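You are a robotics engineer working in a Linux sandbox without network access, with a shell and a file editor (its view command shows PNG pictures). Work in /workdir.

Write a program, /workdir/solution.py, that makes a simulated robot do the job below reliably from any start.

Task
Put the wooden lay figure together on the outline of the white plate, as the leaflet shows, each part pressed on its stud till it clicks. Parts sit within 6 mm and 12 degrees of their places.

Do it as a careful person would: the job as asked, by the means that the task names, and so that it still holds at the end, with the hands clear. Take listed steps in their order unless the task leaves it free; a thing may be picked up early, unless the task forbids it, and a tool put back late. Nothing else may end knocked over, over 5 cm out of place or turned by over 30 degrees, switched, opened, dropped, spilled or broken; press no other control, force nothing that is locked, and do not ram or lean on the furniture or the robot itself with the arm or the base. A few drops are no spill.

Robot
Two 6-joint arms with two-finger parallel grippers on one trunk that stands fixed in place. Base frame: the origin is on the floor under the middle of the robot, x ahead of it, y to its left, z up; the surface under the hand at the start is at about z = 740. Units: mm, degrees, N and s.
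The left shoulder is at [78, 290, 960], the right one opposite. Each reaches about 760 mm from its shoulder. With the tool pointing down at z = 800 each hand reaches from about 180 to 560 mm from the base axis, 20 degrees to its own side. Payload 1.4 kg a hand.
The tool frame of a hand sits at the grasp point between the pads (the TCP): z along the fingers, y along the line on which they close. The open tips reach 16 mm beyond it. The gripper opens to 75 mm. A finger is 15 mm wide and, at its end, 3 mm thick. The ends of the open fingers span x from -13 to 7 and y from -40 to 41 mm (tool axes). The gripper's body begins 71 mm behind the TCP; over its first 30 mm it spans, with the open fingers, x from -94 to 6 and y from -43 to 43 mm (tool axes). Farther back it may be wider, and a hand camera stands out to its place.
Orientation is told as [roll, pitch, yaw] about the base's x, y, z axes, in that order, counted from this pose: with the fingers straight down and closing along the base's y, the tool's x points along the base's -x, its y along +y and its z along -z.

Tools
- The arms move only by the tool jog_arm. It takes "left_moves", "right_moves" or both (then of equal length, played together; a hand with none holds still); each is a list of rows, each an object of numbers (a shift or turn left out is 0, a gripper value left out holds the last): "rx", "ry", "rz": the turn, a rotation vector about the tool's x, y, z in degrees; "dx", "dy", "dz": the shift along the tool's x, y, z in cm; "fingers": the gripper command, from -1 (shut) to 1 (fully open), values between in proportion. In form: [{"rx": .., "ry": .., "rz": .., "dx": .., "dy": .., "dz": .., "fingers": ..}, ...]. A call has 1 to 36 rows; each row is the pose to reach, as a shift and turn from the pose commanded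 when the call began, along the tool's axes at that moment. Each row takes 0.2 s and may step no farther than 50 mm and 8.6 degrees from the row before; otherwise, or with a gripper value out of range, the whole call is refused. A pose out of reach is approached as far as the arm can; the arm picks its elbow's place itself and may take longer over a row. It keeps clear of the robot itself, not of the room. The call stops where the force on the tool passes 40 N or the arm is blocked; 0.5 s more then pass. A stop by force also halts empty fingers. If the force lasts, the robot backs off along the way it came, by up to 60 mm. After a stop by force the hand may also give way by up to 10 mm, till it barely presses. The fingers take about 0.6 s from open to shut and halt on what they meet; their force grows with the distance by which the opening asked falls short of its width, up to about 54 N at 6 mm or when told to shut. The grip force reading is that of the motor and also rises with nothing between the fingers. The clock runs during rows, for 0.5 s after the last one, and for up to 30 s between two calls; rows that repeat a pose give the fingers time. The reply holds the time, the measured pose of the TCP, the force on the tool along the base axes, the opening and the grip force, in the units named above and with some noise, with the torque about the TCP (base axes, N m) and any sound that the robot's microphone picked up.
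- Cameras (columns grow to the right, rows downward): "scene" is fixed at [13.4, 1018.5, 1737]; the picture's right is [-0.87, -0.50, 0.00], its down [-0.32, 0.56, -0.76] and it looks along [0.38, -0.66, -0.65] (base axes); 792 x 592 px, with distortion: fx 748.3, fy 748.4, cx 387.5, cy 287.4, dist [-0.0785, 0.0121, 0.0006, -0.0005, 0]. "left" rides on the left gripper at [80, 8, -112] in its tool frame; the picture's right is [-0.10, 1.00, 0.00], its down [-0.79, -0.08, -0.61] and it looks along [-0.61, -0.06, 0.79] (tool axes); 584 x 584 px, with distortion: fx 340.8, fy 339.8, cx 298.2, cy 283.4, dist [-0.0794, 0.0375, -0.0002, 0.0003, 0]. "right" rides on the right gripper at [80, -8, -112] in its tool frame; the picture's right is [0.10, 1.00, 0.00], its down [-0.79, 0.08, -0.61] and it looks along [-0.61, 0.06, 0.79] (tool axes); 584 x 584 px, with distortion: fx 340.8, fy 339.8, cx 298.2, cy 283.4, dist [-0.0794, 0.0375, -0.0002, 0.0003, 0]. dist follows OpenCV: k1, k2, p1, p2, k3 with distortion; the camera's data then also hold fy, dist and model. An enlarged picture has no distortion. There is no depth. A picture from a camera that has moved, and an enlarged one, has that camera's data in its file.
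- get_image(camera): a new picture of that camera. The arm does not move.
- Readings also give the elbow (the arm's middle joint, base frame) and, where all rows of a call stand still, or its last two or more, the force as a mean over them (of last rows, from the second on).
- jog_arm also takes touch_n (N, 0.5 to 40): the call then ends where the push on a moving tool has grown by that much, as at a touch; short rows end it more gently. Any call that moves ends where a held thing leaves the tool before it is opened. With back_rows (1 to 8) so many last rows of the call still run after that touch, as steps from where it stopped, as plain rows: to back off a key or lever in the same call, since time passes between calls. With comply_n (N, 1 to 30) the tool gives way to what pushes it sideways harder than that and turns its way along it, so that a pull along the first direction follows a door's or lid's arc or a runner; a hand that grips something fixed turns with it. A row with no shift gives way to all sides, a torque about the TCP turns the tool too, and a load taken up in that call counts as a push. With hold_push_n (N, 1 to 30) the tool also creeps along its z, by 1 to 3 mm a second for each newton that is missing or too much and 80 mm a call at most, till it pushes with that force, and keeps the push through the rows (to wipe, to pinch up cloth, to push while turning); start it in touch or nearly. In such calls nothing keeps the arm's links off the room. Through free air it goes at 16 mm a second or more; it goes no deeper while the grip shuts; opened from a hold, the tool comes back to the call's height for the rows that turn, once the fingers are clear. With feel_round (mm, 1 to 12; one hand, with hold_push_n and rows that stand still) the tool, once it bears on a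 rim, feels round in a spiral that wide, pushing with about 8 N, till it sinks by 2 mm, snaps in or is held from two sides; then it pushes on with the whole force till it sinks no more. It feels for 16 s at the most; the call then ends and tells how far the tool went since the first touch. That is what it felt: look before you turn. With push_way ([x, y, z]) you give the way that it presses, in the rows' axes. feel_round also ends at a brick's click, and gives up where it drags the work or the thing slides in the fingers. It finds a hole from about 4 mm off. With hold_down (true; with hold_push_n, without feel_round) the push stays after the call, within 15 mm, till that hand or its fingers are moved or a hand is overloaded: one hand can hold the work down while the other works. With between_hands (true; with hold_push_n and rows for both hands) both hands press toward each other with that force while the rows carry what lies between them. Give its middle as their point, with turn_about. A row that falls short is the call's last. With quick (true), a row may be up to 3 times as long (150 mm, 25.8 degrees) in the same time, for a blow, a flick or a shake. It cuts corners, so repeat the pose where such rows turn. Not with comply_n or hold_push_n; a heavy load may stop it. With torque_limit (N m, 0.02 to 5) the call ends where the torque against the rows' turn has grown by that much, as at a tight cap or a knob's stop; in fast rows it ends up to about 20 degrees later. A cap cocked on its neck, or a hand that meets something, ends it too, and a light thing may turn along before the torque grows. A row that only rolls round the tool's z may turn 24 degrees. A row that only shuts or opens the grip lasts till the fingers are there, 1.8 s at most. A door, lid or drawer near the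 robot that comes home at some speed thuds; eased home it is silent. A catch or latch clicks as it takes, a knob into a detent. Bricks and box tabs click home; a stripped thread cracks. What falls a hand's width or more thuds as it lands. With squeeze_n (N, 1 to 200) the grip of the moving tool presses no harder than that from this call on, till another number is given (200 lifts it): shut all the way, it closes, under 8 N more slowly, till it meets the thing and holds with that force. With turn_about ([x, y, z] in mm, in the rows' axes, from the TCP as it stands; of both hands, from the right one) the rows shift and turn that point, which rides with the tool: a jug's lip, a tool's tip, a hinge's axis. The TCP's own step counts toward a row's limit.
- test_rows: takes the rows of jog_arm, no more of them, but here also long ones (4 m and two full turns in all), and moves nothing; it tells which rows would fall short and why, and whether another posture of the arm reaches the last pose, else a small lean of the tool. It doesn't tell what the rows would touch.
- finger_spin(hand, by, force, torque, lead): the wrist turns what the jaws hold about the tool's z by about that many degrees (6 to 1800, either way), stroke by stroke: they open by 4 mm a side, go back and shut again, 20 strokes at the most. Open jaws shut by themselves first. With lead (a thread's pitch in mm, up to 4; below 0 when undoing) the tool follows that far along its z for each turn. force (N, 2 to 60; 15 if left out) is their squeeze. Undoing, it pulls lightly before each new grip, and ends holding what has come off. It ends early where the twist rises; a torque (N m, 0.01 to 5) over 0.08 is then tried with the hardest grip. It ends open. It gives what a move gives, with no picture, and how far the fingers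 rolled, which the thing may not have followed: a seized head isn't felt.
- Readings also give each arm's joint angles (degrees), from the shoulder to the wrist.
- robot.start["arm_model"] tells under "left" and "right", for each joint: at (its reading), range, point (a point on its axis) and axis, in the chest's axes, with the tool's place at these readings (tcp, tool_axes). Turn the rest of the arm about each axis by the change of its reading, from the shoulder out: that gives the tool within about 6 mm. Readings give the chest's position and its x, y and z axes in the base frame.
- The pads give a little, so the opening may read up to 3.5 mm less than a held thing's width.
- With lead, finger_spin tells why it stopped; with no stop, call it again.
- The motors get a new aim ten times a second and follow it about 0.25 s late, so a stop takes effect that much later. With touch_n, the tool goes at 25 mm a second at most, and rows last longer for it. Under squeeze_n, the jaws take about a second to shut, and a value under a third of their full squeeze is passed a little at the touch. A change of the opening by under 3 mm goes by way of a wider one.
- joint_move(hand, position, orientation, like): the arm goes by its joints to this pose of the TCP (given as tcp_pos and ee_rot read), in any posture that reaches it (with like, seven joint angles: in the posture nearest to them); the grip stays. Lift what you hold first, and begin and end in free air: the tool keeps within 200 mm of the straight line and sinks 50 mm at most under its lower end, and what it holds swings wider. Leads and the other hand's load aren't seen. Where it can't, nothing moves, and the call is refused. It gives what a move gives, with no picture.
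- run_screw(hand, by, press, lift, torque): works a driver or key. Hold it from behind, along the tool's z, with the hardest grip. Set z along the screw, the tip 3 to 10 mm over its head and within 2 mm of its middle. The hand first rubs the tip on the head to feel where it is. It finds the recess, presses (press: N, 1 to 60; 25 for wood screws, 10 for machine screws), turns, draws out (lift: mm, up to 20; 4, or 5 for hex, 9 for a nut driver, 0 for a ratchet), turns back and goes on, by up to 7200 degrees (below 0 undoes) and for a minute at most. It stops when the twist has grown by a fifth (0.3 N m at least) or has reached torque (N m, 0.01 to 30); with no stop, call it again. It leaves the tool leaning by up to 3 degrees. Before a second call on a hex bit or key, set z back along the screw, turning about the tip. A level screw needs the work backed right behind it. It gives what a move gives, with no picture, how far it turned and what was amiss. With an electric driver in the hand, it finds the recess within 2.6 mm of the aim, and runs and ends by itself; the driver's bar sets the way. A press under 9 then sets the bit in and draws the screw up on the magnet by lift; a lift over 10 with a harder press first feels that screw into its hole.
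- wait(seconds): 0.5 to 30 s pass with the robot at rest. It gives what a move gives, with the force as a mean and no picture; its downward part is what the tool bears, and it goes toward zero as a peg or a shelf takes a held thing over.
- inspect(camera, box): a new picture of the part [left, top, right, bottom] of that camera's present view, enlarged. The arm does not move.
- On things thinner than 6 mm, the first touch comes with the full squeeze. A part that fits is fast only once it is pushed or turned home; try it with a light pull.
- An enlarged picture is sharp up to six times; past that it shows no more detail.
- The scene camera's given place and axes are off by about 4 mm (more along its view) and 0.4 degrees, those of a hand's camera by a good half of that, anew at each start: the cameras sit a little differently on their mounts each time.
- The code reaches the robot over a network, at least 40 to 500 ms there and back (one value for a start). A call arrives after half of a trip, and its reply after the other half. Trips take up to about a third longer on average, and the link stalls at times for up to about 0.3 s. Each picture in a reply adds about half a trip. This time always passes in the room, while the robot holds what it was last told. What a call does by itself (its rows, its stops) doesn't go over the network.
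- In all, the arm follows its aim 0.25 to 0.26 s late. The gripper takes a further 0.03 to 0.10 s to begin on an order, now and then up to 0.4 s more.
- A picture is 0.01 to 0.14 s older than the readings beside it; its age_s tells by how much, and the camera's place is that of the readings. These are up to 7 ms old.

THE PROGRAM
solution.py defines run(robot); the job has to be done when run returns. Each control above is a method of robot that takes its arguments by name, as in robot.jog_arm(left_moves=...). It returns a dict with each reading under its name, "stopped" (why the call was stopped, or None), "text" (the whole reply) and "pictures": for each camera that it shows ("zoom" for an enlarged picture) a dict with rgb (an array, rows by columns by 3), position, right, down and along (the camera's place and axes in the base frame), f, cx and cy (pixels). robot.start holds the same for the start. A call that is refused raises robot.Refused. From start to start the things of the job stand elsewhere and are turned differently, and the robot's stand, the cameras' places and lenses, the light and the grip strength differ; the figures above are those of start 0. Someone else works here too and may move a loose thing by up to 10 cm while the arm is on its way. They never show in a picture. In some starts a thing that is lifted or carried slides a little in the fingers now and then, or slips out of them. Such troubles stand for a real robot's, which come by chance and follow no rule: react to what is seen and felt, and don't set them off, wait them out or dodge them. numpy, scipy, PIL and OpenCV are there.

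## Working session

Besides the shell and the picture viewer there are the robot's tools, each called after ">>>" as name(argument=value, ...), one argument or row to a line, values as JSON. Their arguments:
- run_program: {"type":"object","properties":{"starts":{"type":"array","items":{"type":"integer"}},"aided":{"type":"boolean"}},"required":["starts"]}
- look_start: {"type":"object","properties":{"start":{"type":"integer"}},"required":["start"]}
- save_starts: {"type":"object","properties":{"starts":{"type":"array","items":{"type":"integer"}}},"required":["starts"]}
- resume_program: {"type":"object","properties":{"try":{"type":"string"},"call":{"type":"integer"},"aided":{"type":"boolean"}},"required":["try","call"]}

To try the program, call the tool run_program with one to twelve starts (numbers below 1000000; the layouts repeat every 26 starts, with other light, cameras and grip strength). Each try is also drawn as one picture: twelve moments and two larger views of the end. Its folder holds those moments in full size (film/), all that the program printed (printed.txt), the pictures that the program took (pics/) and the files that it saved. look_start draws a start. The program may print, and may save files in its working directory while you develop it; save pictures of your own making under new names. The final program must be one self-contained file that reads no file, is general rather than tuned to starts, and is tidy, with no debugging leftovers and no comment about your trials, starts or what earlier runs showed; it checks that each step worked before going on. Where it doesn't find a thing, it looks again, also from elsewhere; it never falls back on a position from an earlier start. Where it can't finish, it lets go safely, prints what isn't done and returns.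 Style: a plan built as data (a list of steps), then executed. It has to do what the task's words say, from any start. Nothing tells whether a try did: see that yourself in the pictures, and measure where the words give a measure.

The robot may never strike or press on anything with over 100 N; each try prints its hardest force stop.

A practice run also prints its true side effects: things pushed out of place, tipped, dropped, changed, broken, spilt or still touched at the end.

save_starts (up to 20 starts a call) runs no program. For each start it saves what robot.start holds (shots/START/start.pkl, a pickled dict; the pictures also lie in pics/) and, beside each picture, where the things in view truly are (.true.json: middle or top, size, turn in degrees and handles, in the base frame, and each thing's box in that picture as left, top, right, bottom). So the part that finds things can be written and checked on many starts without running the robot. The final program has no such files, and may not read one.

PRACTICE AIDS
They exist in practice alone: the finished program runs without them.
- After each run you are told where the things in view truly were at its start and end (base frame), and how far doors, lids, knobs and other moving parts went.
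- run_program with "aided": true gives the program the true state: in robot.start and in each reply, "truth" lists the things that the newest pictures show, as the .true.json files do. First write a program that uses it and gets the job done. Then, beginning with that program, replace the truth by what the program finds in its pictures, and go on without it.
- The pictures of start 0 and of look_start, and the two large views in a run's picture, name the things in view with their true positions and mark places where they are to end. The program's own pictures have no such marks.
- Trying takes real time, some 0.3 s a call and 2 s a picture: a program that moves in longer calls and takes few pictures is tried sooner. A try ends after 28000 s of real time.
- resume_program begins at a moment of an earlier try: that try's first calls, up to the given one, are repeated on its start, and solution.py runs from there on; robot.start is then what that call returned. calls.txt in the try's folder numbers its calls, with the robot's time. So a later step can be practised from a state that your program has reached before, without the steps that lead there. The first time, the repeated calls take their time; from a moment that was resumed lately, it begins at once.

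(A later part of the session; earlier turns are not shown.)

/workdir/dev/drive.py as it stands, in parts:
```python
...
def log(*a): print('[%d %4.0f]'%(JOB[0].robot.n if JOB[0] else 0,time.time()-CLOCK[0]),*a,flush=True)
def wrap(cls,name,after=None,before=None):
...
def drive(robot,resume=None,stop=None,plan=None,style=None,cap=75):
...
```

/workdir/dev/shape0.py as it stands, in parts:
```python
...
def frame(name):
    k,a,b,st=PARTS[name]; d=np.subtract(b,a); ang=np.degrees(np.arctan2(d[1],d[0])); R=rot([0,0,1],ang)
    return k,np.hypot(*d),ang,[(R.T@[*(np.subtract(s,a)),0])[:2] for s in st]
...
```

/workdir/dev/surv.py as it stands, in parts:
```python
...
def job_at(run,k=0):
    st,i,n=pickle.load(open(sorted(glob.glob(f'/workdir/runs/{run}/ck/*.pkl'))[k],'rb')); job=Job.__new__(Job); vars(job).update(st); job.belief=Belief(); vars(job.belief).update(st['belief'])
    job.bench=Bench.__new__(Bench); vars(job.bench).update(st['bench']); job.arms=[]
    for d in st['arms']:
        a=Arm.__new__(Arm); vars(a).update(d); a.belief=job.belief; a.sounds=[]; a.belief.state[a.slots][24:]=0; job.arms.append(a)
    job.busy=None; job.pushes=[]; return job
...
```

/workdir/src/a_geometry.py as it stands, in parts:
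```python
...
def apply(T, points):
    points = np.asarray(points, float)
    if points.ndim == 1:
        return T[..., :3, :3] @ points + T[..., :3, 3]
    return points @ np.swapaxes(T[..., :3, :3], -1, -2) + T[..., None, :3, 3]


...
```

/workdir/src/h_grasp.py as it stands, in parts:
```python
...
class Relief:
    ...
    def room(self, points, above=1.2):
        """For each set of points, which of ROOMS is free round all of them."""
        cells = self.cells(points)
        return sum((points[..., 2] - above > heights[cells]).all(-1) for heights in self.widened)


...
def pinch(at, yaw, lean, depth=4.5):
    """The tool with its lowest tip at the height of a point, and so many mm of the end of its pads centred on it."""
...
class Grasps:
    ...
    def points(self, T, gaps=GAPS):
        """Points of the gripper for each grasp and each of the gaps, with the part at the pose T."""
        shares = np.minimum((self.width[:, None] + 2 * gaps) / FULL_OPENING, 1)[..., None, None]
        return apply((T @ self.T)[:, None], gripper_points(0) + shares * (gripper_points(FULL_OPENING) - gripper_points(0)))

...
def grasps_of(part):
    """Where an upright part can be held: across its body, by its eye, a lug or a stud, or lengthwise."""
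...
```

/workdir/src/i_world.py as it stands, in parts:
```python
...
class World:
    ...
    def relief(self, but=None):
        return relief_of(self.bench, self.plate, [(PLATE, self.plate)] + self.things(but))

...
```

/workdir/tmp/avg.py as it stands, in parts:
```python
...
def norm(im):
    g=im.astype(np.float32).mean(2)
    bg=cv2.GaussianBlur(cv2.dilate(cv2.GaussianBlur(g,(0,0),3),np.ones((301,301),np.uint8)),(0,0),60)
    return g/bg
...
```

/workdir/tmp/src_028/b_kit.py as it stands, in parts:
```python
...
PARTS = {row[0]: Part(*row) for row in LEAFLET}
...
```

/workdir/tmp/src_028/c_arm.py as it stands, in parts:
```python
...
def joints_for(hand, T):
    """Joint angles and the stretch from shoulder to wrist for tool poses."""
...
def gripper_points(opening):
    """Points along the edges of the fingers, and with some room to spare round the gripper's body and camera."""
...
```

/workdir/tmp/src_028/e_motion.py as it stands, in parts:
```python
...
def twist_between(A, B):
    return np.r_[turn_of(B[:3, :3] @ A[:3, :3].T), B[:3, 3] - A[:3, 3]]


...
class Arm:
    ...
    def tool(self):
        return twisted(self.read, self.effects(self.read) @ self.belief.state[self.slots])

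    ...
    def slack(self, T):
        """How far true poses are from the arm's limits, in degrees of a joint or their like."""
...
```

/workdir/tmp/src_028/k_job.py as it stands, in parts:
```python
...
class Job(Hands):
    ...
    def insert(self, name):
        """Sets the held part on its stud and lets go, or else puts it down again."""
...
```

View /workdir/tmp/m.png

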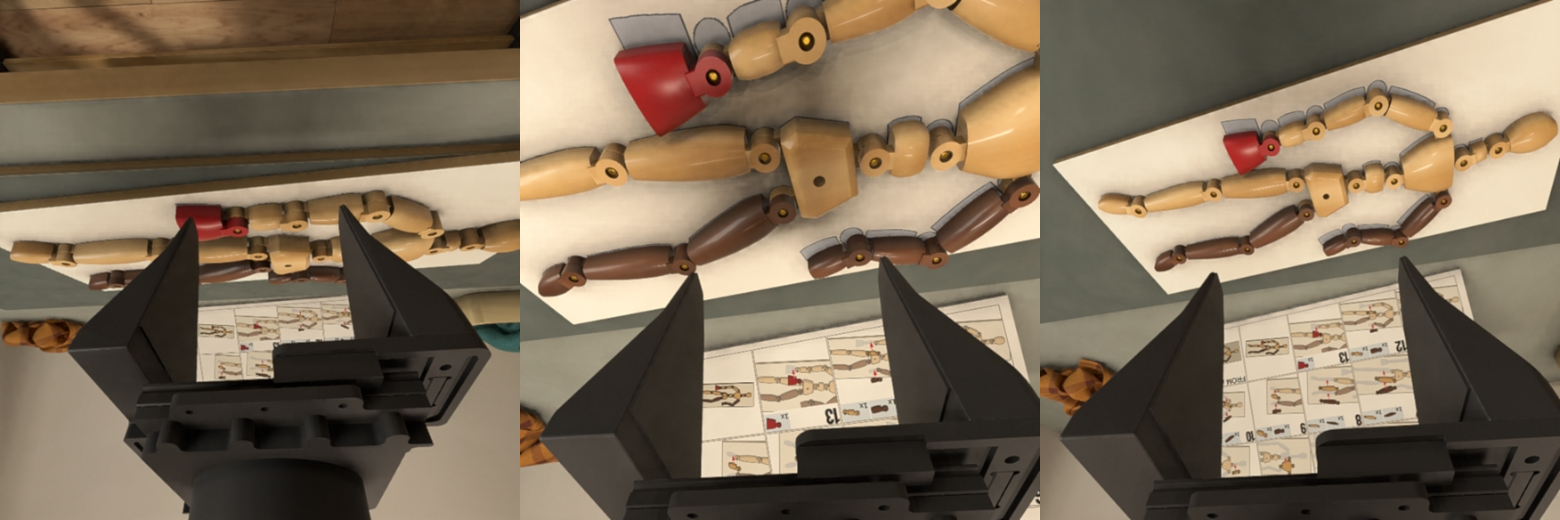

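```bash
cd /workdir; cat src/e_motion.py; cat dev/aid.py
```

```text
# ------------------------------------------------------------------------------------------ moving the arms

WORK_POINT = np.array([480., 0, 800])
TABLE_TOP, BOARD_TOP, PLATE_TOP = 740.0, 749.0, 758.0

# How far an arm's readings may be off: joint offsets, sag under weight, the mounting of the base and of the
# camera, and the play in the joints.
FAULT_SPREAD = np.array([1.2, 1, 1.2, 3, 1.2, 1.5] + [.2] * 6 + [1, 1, 1, 8, 8, 6] + [.3, .3, .3, 1.5, 1.5, 1.5] + [.1] * 6)
FAULT_SLOTS, PLATE_SLOTS = {"left": slice(0, 30), "right": slice(30, 60)}, slice(60, 63)

FINEST = 4.5  # pixels to the mm that a picture is enlarged to at most
RUN_UP = [(0, 8), (5, 10), (5, 10), (2.5, 7), (0, 5), (0, 3.5), (0, 2), (0, 1), (0, .4), (0, 0)]  # aside and up, row by row


def steps(start, end, pace):
    """Poses up to the end that lie one row apart."""
    distance, angle = gap(start, end)
    n = int(max(distance / pace, angle / 8)) + 1
    return [blend(start, end, (i + 1) / n) for i in range(n)]


def level_pose(x, y, z, angle):
    return pose(turn(np.multiply.outer(angle, Z)), np.stack(np.broadcast_arrays(x, y, z), -1))


def joint_axes(hand, q):
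    """A point on each joint's axis, and the axis."""
    s = SIDE[hand]
    R = turn(-s * q[0] * Z)
    points, axes = [np.array([60., 300 * s, 960])], [-s * Z]
    p = points[0] + 20 * R[:, 0]
    for angle, length in ((q[1], UPPER_ARM), (q[2] - ELBOW_OFFSET, FOREARM), (q[3] + ELBOW_OFFSET, WRIST_LINK)):
        points.append(p), axes.append(R[:, 1])
        R = R @ turn(angle * Y)
        p = p + length * R[:, 2]
    return np.array(points + [p, p]), np.array(axes + [-s * R[:, 0], -s * R @ turn(-s * (q[4] - 90) * X)[:, 2]])


def twists(points, axes, at):
    """Turn and shift of the point at, for one degree about each axis."""
    return np.c_[axes, np.radians(np.cross(axes, at - points))].T


def twisted(T, twist):
    return pose(turn(twist[:3]) @ T[:3, :3], T[:3, 3] + twist[3:])


def twist_between(A, B):
    return np.r_[turn_of(B[:3, :3] @ A[:3, :3].T), B[:3, 3] - A[:3, 3]]


class Belief:
    """A Kalman filter for the faults of both arms' readings and for where the plate lies."""

    def __init__(self):
        self.state, self.spread = np.zeros(63), np.diag(np.r_[FAULT_SPREAD, FAULT_SPREAD, 0, 0, 0] ** 2)
        self.state[[9, 10, 39, 40]] = .55  # the elbow and the wrist sag

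    @property
    def plate(self):
        x, y, angle = self.state[PLATE_SLOTS]
        return level_pose(x, y, PLATE_TOP, angle)

    def place_plate(self, T, doubt=0.):
        self.state[PLATE_SLOTS] = *T[:2, 3], heading(T)
        self.spread[PLATE_SLOTS, PLATE_SLOTS] += np.diag([doubt, doubt, doubt / 3]) ** 2

    def learn(self, H, miss, noise):
        gain = self.spread @ H.T @ inv(H @ self.spread @ H.T + noise)
        self.state += gain @ miss
        self.spread = self.spread - gain @ H @ self.spread
        self.spread = (self.spread + self.spread.T) / 2


class Arm:
    """One arm, moved in true poses as far as its fault is known."""

    def __init__(self, robot, hand, belief, sounds):
        self.robot, self.hand, self.belief, self.sounds, self.slots = robot, hand, belief, sounds, FAULT_SLOTS[hand]
        usual = pose(DOWN, WORK_POINT + [0, 150 * SIDE[hand], 0])
        self.usual = twists(*joint_axes(hand, joints_for(hand, usual)[0]), usual[:3, 3])
        self.usual[:3] = 0
        self.joints = np.zeros(6)
        self.take(robot.start)
        self.aim = self.read  # the pose last commanded, which the arm trails
        picture = robot.start["pictures"][hand]
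        self.mount = self.camera = inv(self.read) @ camera_pose(picture)  # as it is given, and as it is found
        self.lens = picture["f"], np.array([picture["cx"], picture["cy"]]), picture["rgb"].shape[1]

    def effects(self, read):
        """How each entry of the fault turns and shifts the tool."""
        points, axes = joint_axes(self.hand, joints_for(self.hand, read)[0])
        tcp = read[:3, 3]
        joints = twists(points, axes, tcp)
        load = (np.cross(tcp - 110 * read[:3, 2] - points, -Z) * axes).sum(1) / 100
        base = np.c_[twists(WORK_POINT, np.eye(3), tcp), np.eye(6)[:, 3:]]
        return np.c_[joints - self.usual, joints * load, base, np.kron(np.eye(2), read[:3, :3]), joints]

    @property
    def tool(self):
        return twisted(self.read, self.effects(self.read) @ self.belief.state[self.slots])

    def reading_for(self, true):
        read = true
        for _ in range(3):
            read = twisted(true, -self.effects(read) @ self.belief.state[self.slots])
        return read

    def slack(self, T):
        """How far true poses are from the arm's limits, in degrees of a joint or their like."""
        fault = self.belief.state[self.slots]
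        base = shifted(turned_about(WORK_POINT, turn(fault[12:15])), fault[15:18] - self.usual[3:] @ fault[:6])
        T = inv(base) @ T
        q, stretch = joints_for(self.hand, T)
        joints = np.minimum(q - fault[:6] - JOINT_RANGE[:, 0], JOINT_RANGE[:, 1] - q + fault[:6]).min(-1)
        return np.min([joints, .7 * (FULL_STRETCH - stretch), .5 * off_trunk(self.hand, T)], axis=0)

    def sight_plate(self, fit):
        """Learns from the plate's pose as it shows from the tool's believed pose; the fit's pivot is the TCP."""
        tool, plate = self.tool, self.belief.plate
        H = np.zeros((6, 63))
        H[:, self.slots] = self.effects(self.read)
        H[:, PLATE_SLOTS] = -np.c_[np.eye(6)[:, 3:5], twists(plate[:3, 3], Z[None], tool[:3, 3])]
        noise = 9 * fit.spread + np.diag([.01, .01, .01, .03, .03, .03]) ** 2
        self.belief.learn(H, twist_between(tool, plate @ inv(fit.T) @ tool), noise)

    def take(self, reply):
        self.reply, self.read, self.width = reply, read_tool(reply, self.hand), reply[self.hand + "_width"]
        self.force = np.array(reply[self.hand + "_wrist_force"])
        self.listen(reply)
        joints, belief = joints_for(self.hand, self.read)[0], self.belief
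        kept, renewed = np.ones(63), np.zeros(63)
        kept[self.slots][24:] = np.exp(-np.abs(joints - self.joints) / 1.5)
        renewed[self.slots] = FAULT_SPREAD ** 2 * (1 - kept[self.slots] ** 2)
        belief.state *= kept
        belief.spread = belief.spread * np.outer(kept, kept) + np.diag(renewed)
        self.joints = joints
        return reply

    def listen(self, reply):
        for line in reply["text"].splitlines():
            if line.startswith("heard"):
                self.sounds += re.findall(r"snap|pop|thud", line)

    def command(self, aims, fingers=()):
        """One call of jog_arm through commanded poses; fingers holds an opening or None for each."""
        rows = [dict(zip(("rx", "ry", "rz", "dx", "dy", "dz"), np.r_[turn_of(step[:3, :3]), step[:3, 3] / 10].round(4).tolist()))
                for step in inv(self.aim) @ np.array(aims)]
        for row, opening in zip(rows, fingers):
            if opening is not None:
                row["fingers"] = float(np.clip(opening / FULL_OPENING * 2 - 1, -1, 1))
        reply = self.take(self.robot.jog_arm(**{self.hand + "_moves": rows}))
        self.aim = self.read if reply["stopped"] else aims[-1]
        return reply

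    def jog(self, path, opening=None, after=0):
        """Runs through read poses that lie one row apart, the fingers moving after so many; tells whether it came through.

        Where the arm falls short, its command is taken back to where it has got to.
        """
        aims = drawn_in(self.hand, self.aim @ inv(self.read) @ np.array(path))
        fingers = [None] * after + [opening] * len(path)
        for first in range(0, len(path), 36):
            reply, last = self.command(aims[first:first + 36], fingers[first:]), path[first:first + 36][-1]
            if reply["stopped"]:
                return False
            if "out of reach" in reply["text"] and (gap(last, self.read)[0] > 12 or gap(last, self.read)[1] > 6):
                self.command(self.aim @ inv(last) @ np.array(steps(last, self.read, 40)[:36]))
                return False
        return True

    def line(self, *targets, pace=35., **options):
        """Moves straight through true poses, at most pace mm to a row."""
        path = [self.read]
        for target in targets:
            path += steps(path[-1], self.reading_for(target), pace)
        return self.jog(path[1:], **options)

    def nudge(self, by, pace=20.):
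        return self.jog(steps(self.read, shifted(self.read, by), pace))

    def settle(self, target, within, point=(0, 0, 0), tries=4):
        """Comes down on a pose in free air till a point of the tool is close enough to its place there.

        Every try ends with the same slow run-up, so that the joints' friction leaves the same error each time.
        """
        aside = SIDE[self.hand] * unit(np.cross(self.read[:3, 3] - [60, 300 * SIDE[self.hand], 0], Z))
        for left in range(tries, -1, -1):
            miss, skew = apply(target, point) - apply(self.tool, point), turn_of(target[:3, :3] @ self.tool[:3, :3].T)
            if norm(miss[:2]) < within and abs(miss[2]) < max(1.5 * within, 1.2) and norm(skew) < 1.3:
                return True
            goal = turned_about(apply(self.read, point), turn(.8 * skew * (norm(skew) > .8))) @ self.read
            run_up = [shifted(goal, miss * (.9 if norm(miss) > 2 else .7) + out * aside + up * Z) for out, up in RUN_UP]
            if not left or not self.jog(steps(self.read, run_up[0], 30) + run_up[1:]):
                return False

    def grip(self, opening):
        return self.jog([self.read] * 2, opening)

    def swing(self, start, end):
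        """True poses from start to end with all joints turning evenly."""
        a, b = joints_for(self.hand, start)[0], joints_for(self.hand, end)[0]
        fine = [tool_for(self.hand, a + (b - a) * i / 12) for i in range(13)]
        n = int(12 * (np.array([gap(*pair) for pair in zip(fine, fine[1:])]) / [42, 7.4]).max()) + 1
        return [tool_for(self.hand, a + (b - a) * i / n) for i in range(1, n)] + [end]

    def viewpoint(self, target, distance, facing=None, row=125):
        """A pose in reach from which the target shows above the fingers, as steeply as may be."""
        f, centre, _ = self.lens
        ray = self.camera[:3, :3] @ unit([0, (row - centre[1]) / f, 1])
        bearing = np.degrees(np.arctan2(target[1] - 300 * SIDE[self.hand], target[0] - 60))
        facing = bearing if facing is None else facing
        yaw, lean = (a.ravel() for a in np.meshgrid(facing + np.arange(-60, 61, 10), np.arange(-10, 61, 5)))
        R = turn(np.outer(yaw, Z)) @ turn(np.outer(-lean, Y)) @ DOWN
        poses = pose(R, target - R @ (distance * ray + self.camera[:3, 3]))
        low = apply(poses, gripper_points(FULL_OPENING))[..., 2].min(-1) < PLATE_TOP + 45
        cost = np.abs(lean + 5) + .5 * np.abs(yaw - facing) + 5 * (14 - self.slack(poses)).clip(0) + 999 * low
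        return poses[cost.argmin()]

    def look(self, box=None):
        box = (0, 0, self.lens[2], self.lens[2]) if box is None else box
        reply = self.robot.inspect(camera=self.hand, box=[int(b) for b in box])
        self.listen(reply)
        picture = reply["pictures"]["zoom"]
        self.read = camera_pose(picture) @ inv(self.mount)
        view = View(picture, self.tool @ self.camera)
        view.blind = [(gripper_shape(round(self.width)), inv(self.camera))]
        return view

    def look_at(self, points, margin=12):
        """An enlarged picture that takes in the points."""
        f, centre, size = self.lens
        local = apply(inv(self.tool @ self.camera), points)
        rays = local[:, :2] / np.maximum(local[:, 2:], 20)
        pixels = rays * (1 - .06 * (rays ** 2).sum(1, keepdims=True).clip(0, 2)) * f + centre
        least = max(size / 12, size / 2 * f / max(local[:, 2].mean(), 100) / FINEST)
        half = np.clip(np.ptp(pixels, axis=0).max() / 2 + margin, least, size / 2)
        middle = np.clip((pixels.min(0) + pixels.max(0)) / 2, half, size - half)
        return self.look([*(middle - half), *(middle + half)])

    def find_fingers(self):
        """Corrects the camera's place on the gripper by where the fingertips show."""
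        size, tips = self.lens[2], finger_tips(self.width)
        view = self.look(np.array([.24, .22, .78, .76]) * size)
        view.T, view.blind = self.mount, []
        starts = [pose(p=depth * unit(FINGER_TIP * Z - self.mount[:3, 3])) for depth in (0, -4, 4)]
        fits = [view.fit([(tips, HERE)], T, (.2, .2, .2, 3, 3, 3), (20, 16, 12, 8, 6, 4, 3, 2, 2), prior=HERE) for T in starts]
        fit = max(fits, key=lambda f: f.share)
        if fit.share > .65:
            self.camera = inv(fit.T) @ self.mount
        return fit.share > .65
from load import *
np.set_printoptions(linewidth=200,suppress=True,precision=1)
def truth_pose(t):
    name={'red handbag':'red bag'}.get(t['name'],t['name']); p=PARTS[name]
    c=p.corners@p.seat[:3,:3].T; mid=(c.min(0)+c.max(0))/2
    R=turn(Z*t['yaw']); return name,pose(R@p.seat[:3,:3],np.array(t['centre'])-R@mid)
def truths(r): return {{'red handbag':'red bag'}.get(t['name'],t['name']):t for t in r.get('truth',[])}
class Spy:
    "wraps the robot: logs stops and sounds, keeps the truth and the last picture"
    def __init__(s,robot): s.r=robot; s.start=robot.start; s.Refused=robot.Refused; s.truth=truths(robot.start); s.n=0; s.t=robot.start.get('t',0)
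    def __getattr__(s,k):
        f=getattr(s.r,k)
        def call(**a):
            try: r=f(**a)
            except s.Refused as e: print('   !! call',s.n,'REFUSED',e); raise
            s.n+=1; s.last=r; s.t=r.get('t',s.t)
            s.fresh=truths(r); s.truth.update(s.fresh)
            odd=[l for l in r['text'].split('\n') if l.startswith(('heard','stopped')) or 'reach' in l]
            if odd: print('   !! call',s.n,'t',s.t,[o[:400] for o in odd])
            return r
        return call
```

```bash
cd /workdir; cat > dev/pushtest.py <<'E'
from drive import *
ON=[0]
def a_jog(s,r,*a,**k):
    if ON[0]:
        tips=apply(s.tool,[[6.5,-37.5,16],[6.5,37.5,16]]); j=JOB[0]
        log('     push',s.hand,'x %.0f'%tips[:,0].mean(),'z',tips[:,2]-BOARD_TOP,'board',apply(inv(j.bench.frame),tips)[:,1]-j.bench.low[1],'lean %.0f'%np.degrees(np.arcsin(s.tool[0,2])),'F',s.force,'aim',twist_between(s.read,s.aim),r)
wrap(Arm,'jog',a_jog)
wrap(Job,'push_plate_back',lambda s,r:(ON.__setitem__(0,0),log('home gap',gap(s.bench.frame,s.plate))),lambda s:ON.__setitem__(0,1))
TEST=[('look_round',),('clear_the_way',)]+[('pull_plate',),('push_plate_back',)]*4+[('withdraw',)]
E
cat > solution.py <<'E'
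import sys; sys.path.insert(0,'/workdir/dev')
from pushtest import *
def run(robot): drive(robot,plan=TEST,cap=30)
E
```

```text
(no output)
```

>>> run_program(
  starts=[18,24,14,25],
)

```text
start 18: the program ran to its end; ended at 422 s after 277 calls; force stops 1, the hardest at 40 N; side effects: none; picture: runs/031_start18/film.png
truly, at the start (base frame, mm): wooden pelvis middle [500.0, -291.0, 759.0], turned -148.0 degrees; wooden waist middle [512.0, -210.0, 758.0], turned -177.0 degrees; wooden chest middle [703.0, 400.0, 757.0], turned 94.0 degrees; wooden neck middle [426.0, 497.0, 757.0], turned 0.0 degrees; wooden head middle [524.0, 487.0, 760.0], turned 18.0 degrees; pale thigh middle [346.0, 330.0, 759.0], turned 91.0 degrees; pale shin middle [327.0, 180.0, 753.0], turned 80.0 degrees; pale foot middle [649.0, 500.0, 757.0], turned -143.0 degrees; pale upper arm middle [418.0, 414.0, 758.0], turned -126.0 degrees; pale forearm middle [402.0, 125.0, 757.0], turned 176.0 degrees; pale hand middle [402.0, 245.0, 757.0], turned -180.0 degrees; dark thigh middle [402.0, -65.0, 759.0], turned 162.0 degrees; dark shin middle [675.0, -246.0, 758.0], turned -109.0 degrees; dark foot middle [331.0, 24.0, 748.0], turned 104.0 degrees; dark upper arm middle [418.0, -162.0, 758.0], turned 125.0 degrees; dark forearm middle [331.0, -215.0, 754.0], turned 73.0 degrees
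truly, at the end (base frame, mm): wooden pelvis middle [501.0, -292.0, 759.0], turned -148.0 degrees; wooden waist middle [512.0, -210.0, 758.0], turned -177.0 degrees; wooden chest middle [704.0, 400.0, 757.0], turned 94.0 degrees; wooden neck middle [394.0, 440.0, 757.0], turned -20.0 degrees; wooden head middle [524.0, 487.0, 760.0], turned 18.0 degrees; pale thigh middle [597.0, 400.0, 759.0], turned -83.0 degrees; pale shin middle [493.0, 586.0, 749.0], turned -42.0 degrees; pale foot middle [650.0, 500.0, 757.0], turned -143.0 degrees; pale upper arm middle [418.0, 414.0, 758.0], turned -126.0 degrees; pale forearm middle [373.0, 588.0, 748.0], turned -49.0 degrees; pale hand middle [508.0, 399.0, 757.0], turned -90.0 degrees; dark thigh middle [390.0, 649.0, 750.0], turned 116.0 degrees; dark shin middle [676.0, -247.0, 758.0], turned -109.0 degrees; dark foot middle [387.0, -459.0, 748.0], turned 118.0 degrees; dark upper arm middle [558.0, 398.0, 758.0], turned -127.0 degrees; dark forearm middle [331.0, -215.0, 754.0], turned 73.0 degrees
step 10 placed 0 open 0 snaps 0 pops 0 off 0.0 mm 0.0 deg calls 277 real 362 cpu 27 mem 239

start 24: the program ran to its end; ended at 430 s after 282 calls; force stops 0; side effects: none; picture: runs/031_start24/film.png
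truly, at the start (base frame, mm): wooden pelvis middle [671.0, -347.0, 759.0], turned 63.0 degrees; wooden waist middle [443.0, -395.0, 758.0], turned 47.0 degrees; wooden chest middle [416.0, 496.0, 751.0], turned 47.0 degrees; wooden neck middle [512.0, 323.0, 757.0], turned -44.0 degrees; wooden head middle [428.0, 355.0, 760.0], turned 135.0 degrees; pale thigh middle [402.0, 206.0, 759.0], turned -171.0 degrees; pale shin middle [402.0, 86.0, 758.0], turned -176.0 degrees; pale foot middle [356.0, 318.0, 757.0], turned -66.0 degrees; pale upper arm middle [643.0, 299.0, 758.0], turned 144.0 degrees; pale forearm middle [402.0, 25.0, 757.0], turned 176.0 degrees; pale hand middle [402.0, 145.0, 757.0], turned -180.0 degrees; dark thigh middle [402.0, -165.0, 759.0], turned 162.0 degrees; dark shin middle [428.0, -267.0, 758.0], turned 90.0 degrees; dark foot middle [329.0, -103.0, 749.0], turned -173.0 degrees; dark upper arm middle [402.0, -105.0, 758.0], turned 141.0 degrees; dark forearm middle [485.0, -476.0, 749.0], turned -122.0 degrees
truly, at the end (base frame, mm): wooden pelvis middle [671.0, -347.0, 759.0], turned 63.0 degrees; wooden waist middle [443.0, -395.0, 758.0], turned 47.0 degrees; wooden chest middle [416.0, 496.0, 751.0], turned 47.0 degrees; wooden neck middle [513.0, 323.0, 757.0], turned -44.0 degrees; wooden head middle [428.0, 355.0, 760.0], turned 135.0 degrees; pale thigh middle [575.0, 297.0, 759.0], turned 77.0 degrees; pale shin middle [423.0, -559.0, 749.0], turned 117.0 degrees; pale foot middle [356.0, 318.0, 757.0], turned -66.0 degrees; pale upper arm middle [644.0, 299.0, 758.0], turned 144.0 degrees; pale forearm middle [541.0, 382.0, 757.0], turned 109.0 degrees; pale hand middle [475.0, 402.0, 757.0], turned 113.0 degrees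; dark thigh middle [374.0, -394.0, 759.0], turned -108.0 degrees; dark shin middle [357.0, -517.0, 749.0], turned 98.0 degrees; dark foot middle [458.0, -310.0, 757.0], turned 164.0 degrees; dark upper arm middle [488.0, 530.0, 749.0], turned 74.0 degrees; dark forearm middle [485.0, -476.0, 749.0], turned -122.0 degrees
step 10 placed 0 open 0 snaps 0 pops 0 off 0.0 mm 0.0 deg calls 282 real 362 cpu 26 mem 239

start 14: the program ran to its end; ended at 456 s after 291 calls; force stops 0; side effects: none; picture: runs/031_start14/film.png
truly, at the start (base frame, mm): wooden pelvis middle [639.0, -366.0, 759.0], turned 101.0 degrees; wooden waist middle [740.0, -353.0, 755.0], turned 76.0 degrees; wooden chest middle [730.0, 255.0, 760.0], turned 95.0 degrees; wooden neck middle [371.0, 126.0, 748.0], turned 66.0 degrees; wooden head middle [499.0, 359.0, 760.0], turned -92.0 degrees; pale thigh middle [606.0, 445.0, 750.0], turned 122.0 degrees; pale shin middle [452.0, 36.0, 758.0], turned -177.0 degrees; pale foot middle [447.0, 385.0, 757.0], turned -76.0 degrees; pale upper arm middle [379.0, 271.0, 754.0], turned -29.0 degrees; pale forearm middle [387.0, -70.0, 756.0], turned 127.0 degrees; pale hand middle [452.0, 95.0, 757.0], turned 180.0 degrees; dark thigh middle [452.0, -216.0, 759.0], turned 162.0 degrees; dark shin middle [439.0, -326.0, 758.0], turned -65.0 degrees; dark foot middle [460.0, -95.0, 757.0], turned 164.0 degrees; dark upper arm middle [452.0, -155.0, 758.0], turned 141.0 degrees; dark forearm middle [419.0, -428.0, 757.0], turned 151.0 degrees
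truly, at the end (base frame, mm): wooden pelvis middle [640.0, -366.0, 759.0], turned 101.0 degrees; wooden waist middle [740.0, -353.0, 755.0], turned 76.0 degrees; wooden chest middle [731.0, 255.0, 760.0], turned 95.0 degrees; wooden neck middle [422.0, 309.0, 757.0], turned 86.0 degrees; wooden head middle [499.0, 359.0, 760.0], turned -92.0 degrees; pale thigh middle [606.0, 445.0, 750.0], turned 122.0 degrees; pale shin middle [456.0, -485.0, 758.0], turned -177.0 degrees; pale foot middle [448.0, 385.0, 757.0], turned -76.0 degrees; pale upper arm middle [379.0, 271.0, 754.0], turned -29.0 degrees; pale forearm middle [489.0, -359.0, 757.0], turned 63.0 degrees; pale hand middle [422.0, 477.0, 748.0], turned 112.0 degrees; dark thigh middle [538.0, -380.0, 759.0], turned 48.0 degrees; dark shin middle [423.0, -568.0, 749.0], turned 74.0 degrees; dark foot middle [491.0, -546.0, 748.0], turned 51.0 degrees; dark upper arm middle [558.0, 288.0, 758.0], turned 51.0 degrees; dark forearm middle [419.0, -428.0, 757.0], turned 151.0 degrees
step 10 placed 0 open 0 snaps 0 pops 0 off 0.0 mm 0.0 deg calls 291 real 387 cpu 31 mem 240

start 25: the program ran to its end; ended at 405 s after 265 calls; force stops 0; side effects: none; picture: runs/031_start25/film.png
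truly, at the start (base frame, mm): wooden pelvis middle [422.0, -492.0, 759.0], turned 92.0 degrees; wooden waist middle [588.0, -558.0, 758.0], turned -135.0 degrees; wooden chest middle [632.0, 242.0, 760.0], turned -2.0 degrees; wooden neck middle [455.0, 355.0, 751.0], turned 52.0 degrees; wooden head middle [510.0, 285.0, 760.0], turned -104.0 degrees; pale thigh middle [402.0, 106.0, 759.0], turned -171.0 degrees; pale shin middle [402.0, -14.0, 758.0], turned -177.0 degrees; pale foot middle [368.0, 311.0, 757.0], turned 141.0 degrees; pale upper arm middle [381.0, 229.0, 758.0], turned 127.0 degrees; pale forearm middle [402.0, -75.0, 757.0], turned 176.0 degrees; pale hand middle [402.0, 45.0, 757.0], turned 180.0 degrees; dark thigh middle [402.0, -266.0, 759.0], turned 162.0 degrees; dark shin middle [564.0, -409.0, 758.0], turned 115.0 degrees; dark foot middle [327.0, -70.0, 748.0], turned 51.0 degrees; dark upper arm middle [402.0, -205.0, 758.0], turned 141.0 degrees; dark forearm middle [354.0, -508.0, 757.0], turned -97.0 degrees
truly, at the end (base frame, mm): wooden pelvis middle [422.0, -492.0, 759.0], turned 92.0 degrees; wooden waist middle [589.0, -558.0, 758.0], turned -135.0 degrees; wooden chest middle [632.0, 242.0, 760.0], turned -2.0 degrees; wooden neck middle [455.0, 355.0, 751.0], turned 52.0 degrees; wooden head middle [510.0, 285.0, 760.0], turned -104.0 degrees; pale thigh middle [473.0, -622.0, 750.0], turned 121.0 degrees; pale shin middle [390.0, -662.0, 749.0], turned -131.0 degrees; pale foot middle [368.0, 311.0, 757.0], turned 141.0 degrees; pale upper arm middle [381.0, 229.0, 758.0], turned 127.0 degrees; pale forearm middle [370.0, -599.0, 748.0], turned 40.0 degrees; pale hand middle [509.0, -497.0, 757.0], turned -113.0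 degrees; dark thigh middle [472.0, -412.0, 759.0], turned 139.0 degrees; dark shin middle [565.0, -409.0, 758.0], turned 115.0 degrees; dark foot middle [327.0, -70.0, 748.0], turned 51.0 degrees; dark upper arm middle [424.0, 197.0, 758.0], turned -152.0 degrees; dark forearm middle [354.0, -508.0, 757.0], turned -97.0 degrees
step 10 placed 0 open 0 snaps 0 pops 0 off 0.0 mm 0.0 deg calls 265 real 350 cpu 26 mem 239 | 86 the right arm was stopped on its way | 90 the dark thigh slipped out of the fingers
```

```bash
cd /workdir; for s in 18 24 14; do echo == $s; grep -E "push|!!|home gap" runs/031_start$s/log.txt | cut -c1-190 | sed 's/ *push left//; s/ *push right//' | awk -v n=$([ $s = 18 ] && echo 70 || echo 16) 'NR<=n'; done
```

```text
== 18
[181  247] STEP 3 push_plate_back []
[182  249] x 342 z [43.8 43.8] board [ -6.4 -13.2] lean 29 F [-0.1  0.6  0.5] aim [ 0.2 -0.2  0.2  1.1 -0.1 -1.2] True
[184  250] x 344 z [2.8 2.8] board [ -4.3 -11.3] lean 30 F [-0.6 -0.1  0.6] aim [ 0.3 -0.5  0.  -0.   0.8 -0.7] True
[185  251] x 351 z [1.4 1.9] board [ 3.1 -3.9] lean 29 F [-2.4  1.3  0.5] aim [ 0.  -1.3 -0.3  4.9  0.   1.3] True
[186  254] x 385 z [3.  3.3] board [35.9 31.3] lean 29 F [-4.1  1.2  0.9] aim [-0.2 -2.4  0.1  8.5 -1.8  2.6] True
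[187  256] x 420 z [4.8 5.5] board [70.  66.9] lean 30 F [-7.8  1.   8.5] aim [-0.7 -2.4  0.2 10.6 -3.5  2.4] True
[188  258] x 458 z [5.4 5.8] board [107.2 104.8] lean 31 F [-5.5 -0.5  3.6] aim [-1.  -1.8 -0.3  8.6 -3.3  1.5] True
[189  260] x 489 z [6.3 6.1] board [137.6 137.9] lean 30 F [-7.2  2.1  9.9] aim [-0.8 -1.8 -0.1  7.6 -3.9 -0.3] True
[190  261] x 483 z [54.9 53.9] board [130.9 131.4] lean 32 F [-0.7 -0.5 -0.6] aim [-0.2 -0.2  0.  -0.9  0.4  0.7] True
[191  262] x 559 z [92.7 92.4] board [207. 207.] lean 20 F [-2.5  1.4  0.4] aim [ 0.   0.2 -0.2 -0.  -2.7 -1.6] True
[192  263] home gap (np.float64(0.4882012060651734), np.float64(0.9214342415217754))
[205  277] STEP 5 push_plate_back []
[206  278] x 343 z [43.3 43.5] board [ -5.8 -12. ] lean 29 F [-0.3 -0.2  0.2] aim [ 0.1 -0.4  0.3 -0.   1.  -1.8] True
[208  279] x 342 z [1.6 1.5] board [ -6.2 -12.5] lean 30 F [-0.4  1.4  0.8] aim [ 0.3 -0.7 -0.1  0.8  0.4 -0.1] True
[209  280] x 352 z [2.1 2.4] board [ 3.  -2.9] lean 30 F [-2.4  1.  -0.2] aim [ 0.1 -1.  -0.2  5.1 -1.4  1.3] True
[210  282] x 385 z [2.3 3.1] board [35.3 30.8] lean 29 F [-2.9  0.   0.6] aim [-0.4 -2.1 -0.3  9.1 -2.4  2.8] True
[211  284] x 421 z [5.4 6.1] board [70.4 68. ] lean 30 F [-7.8  0.4  8.4] aim [-0.9 -2.5  0.  10.3 -3.7  1.9] True
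[212  286] x 457 z [5.1 5.5] board [106.4 104.7] lean 31 F [-7.7  1.2  9.9] aim [-1.2 -1.9 -0.2  8.6 -4.9  1.4] True
[213  288] x 490 z [6.1 5.9] board [138.4 138.5] lean 30 F [-7.   1.5  8.3] aim [-1.1 -1.5 -0.1  7.  -5.2 -0.3] True
[214  289] x 483 z [54.2 53. ] board [130.7 131.1] lean 32 F [-0.6 -0.4 -1.1] aim [-0.3  0.1  0.  -0.2 -1.4  1.4] True
[215  290] x 560 z [93.3 92.6] board [208.7 208.6] lean 20 F [-3.6  0.9 -0.2] aim [ 0.3  0.4 -0.2 -0.2 -0.  -1.7] True
[216  291] home gap (np.float64(4.201615429339239), np.float64(0.5668425648160674))
[229  305] STEP 7 push_plate_back []
[230  306] x 341 z [41.4 42. ] board [ -8.6 -13.1] lean 29 F [ 0.3 -0.8  0.4] aim [ 0.1 -0.2  0.4  0.5  0.6 -0.2] True
[232  308] x 343 z [3.9 4.2] board [ -6.4 -11.5] lean 30 F [-0.5 -0.1  1.4] aim [-0.1 -0.5  0.2  0.7 -0.7 -0.7] True
[233  309] x 352 z [2.1 2.6] board [ 3.  -2.1] lean 29 F [-3.3  0.3  0.8] aim [-0.4 -1.4 -0.1  4.7 -2.5  0.6] True
[234  311] x 357 z [-0.1  0.7] board [5.4 6.1] lean 23 F [-14.9   2.4  21.7] aim [-1.  -8.8  3.3 34.1 -5.5  5.6] True
   !! call 235 t 358.8 ['stopped in row 5 (left hand): the force on the tool passed its limit at 40 N (the readings are from after the stop); the commanded pose is now the measured one']
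[235  313] x 363 z [1. 1.] board [10.  11.9] lean 22 F [-0.8 -0.6  2.4] aim [0. 0. 0. 0. 0. 0.] False
[236  314] x 349 z [50.3 50.9] board [-3.5 -1.6] lean 22 F [ 0.1 -0.5 -1. ] aim [-0.4  0.  -0.1 -0.3 -1.3  2.5] True
[237  315] x 466 z [98.2 98.1] board [113.8 114.8] lean 1 F [-3.1  1.7 -1.6] aim [-0.3  0.8 -0.9 -3.8 -3.  -0. ] True
[239  317] x 353 z [42.6 42.8] board [1.9 1. ] lean 29 F [ 0.4 -1.   0.2] aim [-0.5 -0.  -0.2  0.1 -1.4  1.7] True
[241  318] x 361 z [4.9 4.7] board [10.8  8.6] lean 30 F [-0.7  0.7 -0.5] aim [-0.4 -0.1 -0.2 -1.4 -1.4  0.4] True
[242  320] x 358 z [3.7 3.7] board [7.7 5. ] lean 30 F [ 0.5 -0.3  0.5] aim [-0.5  0.  -0.6  0.3 -1.6  0.2] True
[243  320] x 368 z [1.3 1.6] board [17.9 15.5] lean 29 F [-3.   1.2 -0.2] aim [-0.6 -0.9 -0.7  5.1 -3.1  2.3] True
[244  323] x 399 z [3.7 3.5] board [47.4 46.6] lean 29 F [-3.8  0.3  0.2] aim [-0.5 -2.2 -0.1  8.1 -3.2  2.8] True
[245  324] x 429 z [2.  2.5] board [77.8 76.8] lean 30 F [-4.4  1.6  0.1] aim [-0.9 -2.5 -0.1  9.8 -4.3  5.2] True
[246  326] x 462 z [6.9 7.1] board [110.4 109.6] lean 31 F [-5.8  0.7  3.9] aim [-1.1 -1.8 -0.3  8.  -5.2  2.8] True
[247  328] x 490 z [6.4 6.9] board [138.2 137.9] lean 30 F [-5.7  0.8  7.5] aim [-1.3 -1.3 -0.6  6.9 -6.4  0.4] True
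[248  329] x 482 z [52.4 52.1] board [130.4 130.5] lean 32 F [-0.1  0.8 -1. ] aim [-0.8  0.2 -0.3 -0.  -1.5  4. ] True
[249  330] x 561 z [97.1 96.6] board [210.1 208.9] lean 20 F [-2.9  1.7 -0.4] aim [-0.4  0.6 -1.  -1.2 -2.6 -3.2] True
[250  331] home gap (np.float64(3.0026467844482823), np.float64(0.29193378069861087))
[264  346] STEP 9 push_plate_back []
[265  347] x 347 z [41.  41.2] board [-2.1 -8.1] lean 29 F [-0.8  0.3  0.3] aim [-0.3 -0.  -0.   0.2 -1.5  1.9] True
[267  349] x 347 z [6.3 6.4] board [-1.3 -7.4] lean 30 F [-0.5  0.6  0.6] aim [-0.3 -0.3 -0.3 -0.4 -1.2 -1.1] True
[268  350] x 346 z [1.2 1.6] board [-2.4 -8.7] lean 30 F [-0.5  1.4  0.6] aim [-0.5 -0.3 -0.5  0.  -1.9  1.2] True
[269  351] x 353 z [1.3 1.6] board [ 3.6 -0.9] lean 28 F [-5.1  0.6  3.9] aim [-0.7 -1.7  0.5  7.1 -1.7  3.4] True
[270  353] x 391 z [2.7 3.3] board [42. 37.] lean 29 F [-2.2 -1.   0.6] aim [-1.  -2.2 -0.1  8.  -4.   5. ] True
[271  355] x 426 z [6.7 6.8] board [75.8 72.8] lean 31 F [-3.8  1.3  3.4] aim [-1.2 -1.5 -0.3  6.6 -6.7  2.9] True
[272  357] x 456 z [6.1 6.7] board [104.7 103.2] lean 30 F [-6.9  2.   8.8] aim [-1.6 -1.8 -0.4  7.3 -6.7  0.8] True
[273  358] x 484 z [5.5 5.8] board [132.6 132.8] lean 29 F [-10.4  -0.2  14.1] aim [-1.8 -2.3 -0.2 11.2 -7.1 -0.4] True
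[274  359] x 480 z [50.5 49.3] board [128.2 128.1] lean 32 F [ 0.2  0.4 -0.6] aim [-0.7  0.4 -0.6  0.6 -4.7  4.4] True
[275  360] x 557 z [94.9 94.7] board [205.2 205.2] lean 20 F [-4.2  1.4  0. ] aim [-0.4  0.7 -0.7 -1.2 -3.7 -0.9] True
[276  361] home gap (np.float64(6.560602443250769), np.float64(0.3311929342913913))
== 24
[192  249] STEP 3 push_plate_back []
[193  250] x 346 z [42.2 41.9] board [-0.9  1.6] lean 45 F [-0.2 -1.2  1. ] aim [ 0.  -0.4 -0.2  1.6 -0.7  0.6] True
[195  252] x 348 z [4.5 4.8] board [0.4 2.8] lean 45 F [-0.5 -1.5  1.2] aim [-0.2  0.1 -0.1  1.3 -1.  -1.5] True
[196  253] x 359 z [3.2 2.6] board [12.  14.4] lean 45 F [-4.9 -2.1  6.4] aim [ 0.3  0.   0.   3.2  0.6 -1. ] True
[197  255] x 394 z [3.9 4. ] board [46.8 48.7] lean 45 F [-5.7 -1.8  6.2] aim [ 0.2 -0.   0.1  1.6  0.3 -1.7] True
[198  257] x 423 z [4.3 4.5] board [76.4 77.4] lean 45 F [-7.6 -3.2  7.9] aim [ 0.  -0.3 -0.1  1.9 -1.2 -2.8] True
[199  258] x 455 z [4.  4.2] board [108.7 109.5] lean 45 F [-5.2 -1.   9.7] aim [-0.1  0.1  0.1  1.3 -2.5 -3.4] True
[200  260] x 486 z [4.3 4.6] board [140.1 140. ] lean 45 F [-8.7 -2.8 10.2] aim [-0.3  0.3  0.1  0.7 -3.6 -4.6] True
[201  261] x 471 z [47.3 47.2] board [125.6 125.2] lean 45 F [ 0.   0.  -1.1] aim [-0.  -0.1 -0.2  1.5 -0.   2.6] True
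[202  262] x 538 z [91.7 91.7] board [191.9 192.6] lean 31 F [-3.1 -1.9 -0.4] aim [-0.   0.5  0.4 -0.2 -1.  -1. ] True
[203  263] home gap (np.float64(3.730575749825864), np.float64(0.7182367402223898))
[216  277] STEP 5 push_plate_back []
[217  278] x 350 z [41.7 41.4] board [2.7 4.6] lean 45 F [ 0.1 -0.4  1. ] aim [-0.1 -0.2 -0.3 -0.4 -0.8 -1.3] True
[219  280] x 348 z [2.2 1.9] board [1.3 3.1] lean 45 F [-0.9  0.2  0.7] aim [ 0.1 -0.3 -0.1  0.4 -0.  -0.7] True
[220  280] x 360 z [2.9 2.4] board [13.3 14.7] lean 44 F [-5.7 -1.2  7.9] aim [ 0.4 -0.8 -0.3  3.5  1.6 -0. ] True
[221  282] x 392 z [3.4 3.3] board [45.9 47.1] lean 45 F [-4.9 -1.5  4.3] aim [ 0.5 -1.  -0.3  4.8  2.   0.4] True
== 14
[200  275] STEP 3 push_plate_back []
[201  276] x 349 z [44.5 44.1] board [-38.3 -37.1] lean 45 F [ 0.4 -0.3  0.6] aim [ 0.1 -0.3 -0.2  1.3 -1.4 -0.4] True
[203  277] x 351 z [4.4 4.5] board [-36.7 -35.2] lean 45 F [-0.2 -0.1  1.8] aim [-0.1 -0.2 -0.1 -0.1 -0.4 -1.3] True
[204  278] x 362 z [3.6 3.2] board [-25.6 -24.1] lean 45 F [-4.6 -1.5  5.3] aim [ 0.2 -0.   0.   1.9  0.3 -1.3] True
[205  280] x 397 z [4.  3.7] board [ 9.6 10.7] lean 45 F [-7.1 -1.4  8.1] aim [ 0.5 -0.1  0.1  1.2  0.  -1.9] True
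[206  282] x 429 z [4.2 4.2] board [42.2 43. ] lean 45 F [-7.9  0.1 10.5] aim [ 0.5  0.1  0.   0.6 -0.5 -2.6] True
[207  283] x 461 z [4.5 4.6] board [73.6 74.3] lean 45 F [-7.4 -0.7  7.9] aim [ 0.4  0.3  0.2  1.1 -0.6 -3.8] True
[208  285] x 496 z [4.3 4.4] board [108.8 109.2] lean 45 F [-6.3  0.2  8.1] aim [ 0.4  0.8  0.3 -0.9 -1.5 -4.9] True
[209  288] x 527 z [3.8 4.7] board [140.  139.6] lean 45 F [-5.4 -2.2  6.7] aim [-0.3  0.8  0.  -1.3 -3.4 -6.3] True
[210  289] x 512 z [45.4 45.5] board [125.1 124.6] lean 44 F [-0.7  0.3 -1.4] aim [ 0.3  0.2 -0.1  0.3  0.9  2.6] True
[211  289] x 575 z [83.5 83.6] board [188.7 188.6] lean 35 F [-3.  -1.6  0.2] aim [ 0.2  0.2  0.2  0.5 -0.8 -0.4] True
[212  290] home gap (np.float64(5.576748041374765), np.float64(1.2280336573402892))
[226  305] STEP 5 push_plate_back []
[227  307] x 348 z [44.5 44.6] board [-35.9 -41.7] lean 44 F [-0.5  0.   0.5] aim [ 0.  -0.2 -0.2  1.1 -1.3 -0.1] True
[229  308] x 350 z [3.7 3.7] board [-34.2 -39.8] lean 45 F [-1.   1.3  0.5] aim [-0.1 -0.5 -0.3  1.7 -1.2 -0.3] True
[230  309] x 363 z [3.5 3.1] board [-20.8 -26.1] lean 45 F [-3.8 -1.4  3.3] aim [ 0.3 -0.7 -0.2  2.7 -0.3 -0.1] True
```

```bash
cd /workdir; cat > tmp/t12.py <<'E'
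import sys,warnings; sys.path.insert(0,'/workdir/dev'); warnings.simplefilter('ignore')
from surv import *
for lean in (38,45,48,50,52,55,60,70):
    rs=np.arange(600,800.); T=np.array([pinch([60+r,-300,750.5],0,lean) for r in rs]); q,s=joints_for('right',T)
    P=apply(T[0],gripper_points(20))
    print(lean,[rs[s<m].max() for m in (509,512.5,515.5)],q[s<512.5][-1],'camera low %.0f'%(P[-28:-12,2].min()-750.5))
job=job_at('030_start23',2); n='wooden pelvis'; T=job.loose[n]; p=PARTS[n]
print(T, p.studs, apply(T,p.middle), apply(inv(job.bench.frame),apply(T,p.corners)).min(0), job.bench.high, job.bench.frame[:3,3])
print([ (apply(T,s),round(norm(apply(T,s)[:2]-[60,-300]))) for s in p.studs])
g=grasps_of(p); a=job.arms[1]; sl=a.slack(T@g.T); rel=job.relief(n); rooms=np.minimum(rel.room(g.points(T)),g.room).max(1)
for k in np.argsort(-sl)[:12]: print('%.1f'%sl[k],rooms[k],g.width[k],apply(T@g.T[k],16*Z),(100*(T@g.T[k])[:3,2]).round())
f=job.belief.state[a.slots]; print(f[12:18], a.usual[3:]@f[:6])
E
python tmp/t12.py; grep -n "pelvis" src/b_kit.py; ls runs/030_start23/dbg | head -50; ls runs/030_start23/film
```

```text
38 [np.float64(647.0), np.float64(651.0), np.float64(654.0)] [ 0.  80.6 27.7 33.7 90.   0. ] camera low 27
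45 [np.float64(674.0), np.float64(677.0), np.float64(680.0)] [ 0.  81.6 29.3 24.1 90.   0. ] camera low 10
48 [np.float64(685.0), np.float64(688.0), np.float64(691.0)] [ 0.  82.6 29.  20.4 90.   0. ] camera low 3
50 [np.float64(691.0), np.float64(695.0), np.float64(698.0)] [ 0.  83.6 28.4 18.1 90.   0. ] camera low -2
52 [np.float64(698.0), np.float64(702.0), np.float64(705.0)] [ 0.  84.4 27.9 15.7 90.   0. ] camera low -7
55 [np.float64(707.0), np.float64(711.0), np.float64(714.0)] [ 0.  85.3 28.3 11.4 90.   0. ] camera low -15
60 [np.float64(721.0), np.float64(725.0), np.float64(728.0)] [ 0.  87.1 28.3  4.6 90.   0. ] camera low -27
70 [np.float64(741.0), np.float64(745.0), np.float64(748.0)] [ 0.  91.4 28.  -9.4 90.   0. ] camera low -51
[[   0.9   -0.4   -0.   769.8]
 [   0.4    0.9    0.  -345. ]
 [  -0.    -0.     1.   741.4]
 [   0.     0.     0.     1. ]] [array([-30.,   0.,   0.]), array([ 25., -18.,   0.]), array([25., 18.,  0.])] [ 767.5 -345.9  751.4] [304.6 108.7 -16.9] [459. 103.] [627.5  -4.9 758. ]
[(array([ 742.5, -357.4,  741.5]), 685), (array([ 800. , -351. ,  741.5]), 742), (array([ 785.1, -318.3,  741.2]), 725)]
-16.5 0 5.9 [ 747.1 -355.2  755.5] [ 70.  31. -65.]
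-26.0 0 56.0 [ 780.3 -341.9  750.2] [ 76.   8. -64.]
-27.3 1 16.0 [ 746.7 -355.5  748.5] [ 64.  29. -71.]
-27.3 2 5.9 [ 746.7 -355.4  755.1] [ 64.  29. -71.]
-35.8 0 54.0 [ 790.  -335.8  747.3] [ 56.  25. -79.]
-35.8 0 54.0 [ 790.  -335.7  750.8] [ 56.  25. -79.]
-37.2 0 54.0 [ 779.9 -340.3  753.2] [ 70.  31. -65.]
-38.0 4 56.0 [ 779.8 -341.9  749.8] [ 70.   7. -71.]
-42.2 1 54.0 [ 782.  -339.3  750.3] [ 46.  20. -87.]
-42.3 1 54.0 [ 782.1 -339.4  746.8] [ 46.  20. -87.]
-43.7 1 16.0 [ 746.2 -355.7  748. ] [ 56.  25. -79.]
-43.9 2 5.9 [ 746.2 -355.6  754.6] [ 56.  25. -79.]
[-0.1 -0.8  0.  -0.6 -1.1  1. ] [11.  -1.5 -5.2]
27:    ("wooden pelvis", None, (0, 0), (25, 0), [(-30, 0), (25, -18), (25, 18)]),
28:    ("wooden waist", "wooden pelvis", (-30, 0), (-66, 2), [(-66, 2)]),
32:    ("dark thigh", "wooden pelvis", (25, 18), (103, 44), [(103, 44)]),
33:    ("pale thigh", "wooden pelvis", (25, -18), (106, -31), [(106, -31)]),
214:        if self.kind == "pelvis":
0074_refit_red_bag.jpg
0079_load_red_bag.jpg
0081_load_red_bag.jpg
0085_refit_red_bag.jpg
0087_refit_dark_thigh.jpg
0093_load_dark_thigh.jpg
0095_load_dark_thigh.jpg
0099_refit_dark_thigh.jpg
0102_refit_dark_upper_arm.jpg
0108_load_dark_upper_arm.jpg
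0110_load_dark_upper_arm.jpg
0114_refit_dark_upper_arm.jpg
0117_refit_dark_foot.jpg
0123_load_dark_foot.jpg
0125_load_dark_foot.jpg
0129_refit_dark_foot.jpg
0132_refit_pale_forearm.jpg
0138_load_pale_forearm.jpg
0140_load_pale_forearm.jpg
0144_refit_pale_forearm.jpg
0146_refit_pale_hand.jpg
0151_load_pale_hand.jpg
0153_load_pale_hand.jpg
0157_refit_pale_hand.jpg
0159_refit_pale_thigh.jpg
0166_load_pale_thigh.jpg
0168_load_pale_thigh.jpg
0172_refit_pale_thigh.jpg
00_0s.png
01_16s.png
02_39s.png
03_57s.png
04_76s.png
05_95s.png
06_130s.png
07_157s.png
08_187s.png
09_220s.png
10_274s.png
11_316s.png
```

>>> look_start(
  start=23,
)

```text
t: 0.0
left_tcp_pos: [323.9, 86.2, 964.7]
left_ee_rot: [-0.1, -0.4, -0.2]
left_wrist_force: [-0.1, -0.2, 0.5]
left_wrist_torque: [-0.02, 0.01, 0.02]
left_width: 74.9
left_grasp_force: 0.1
left_joint angles: [34.9, 22.6, 0.0, 80.8, 76.2, 90.2, 34.6]
left_elbow: [161.3, 231.7, 1201.9]
right_tcp_pos: [291.1, -162.8, 1017.7]
right_ee_rot: [0.3, 0.1, 0.2]
right_wrist_force: [-0.6, -0.2, 0.2]
right_wrist_torque: [0.0, -0.03, 0.01]
right_width: 75.1
right_grasp_force: 0.2
right_joint angles: [26.3, 8.2, 0.0, 87.2, 84.5, 89.7, 26.1]
right_elbow: [112.5, -273.9, 1222.2]
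chest position: [0.1, -0.0, 959.9]
chest axes: [[1.0, 0.0, 0.0], [0.0, 1.0, 0.0], [0.0, 0.0, 1.0]]
pictures: runs/032_start23/pics/000_scene.png, runs/032_start23/pics/000_right.png, runs/032_start23/pics/000_left.png
```

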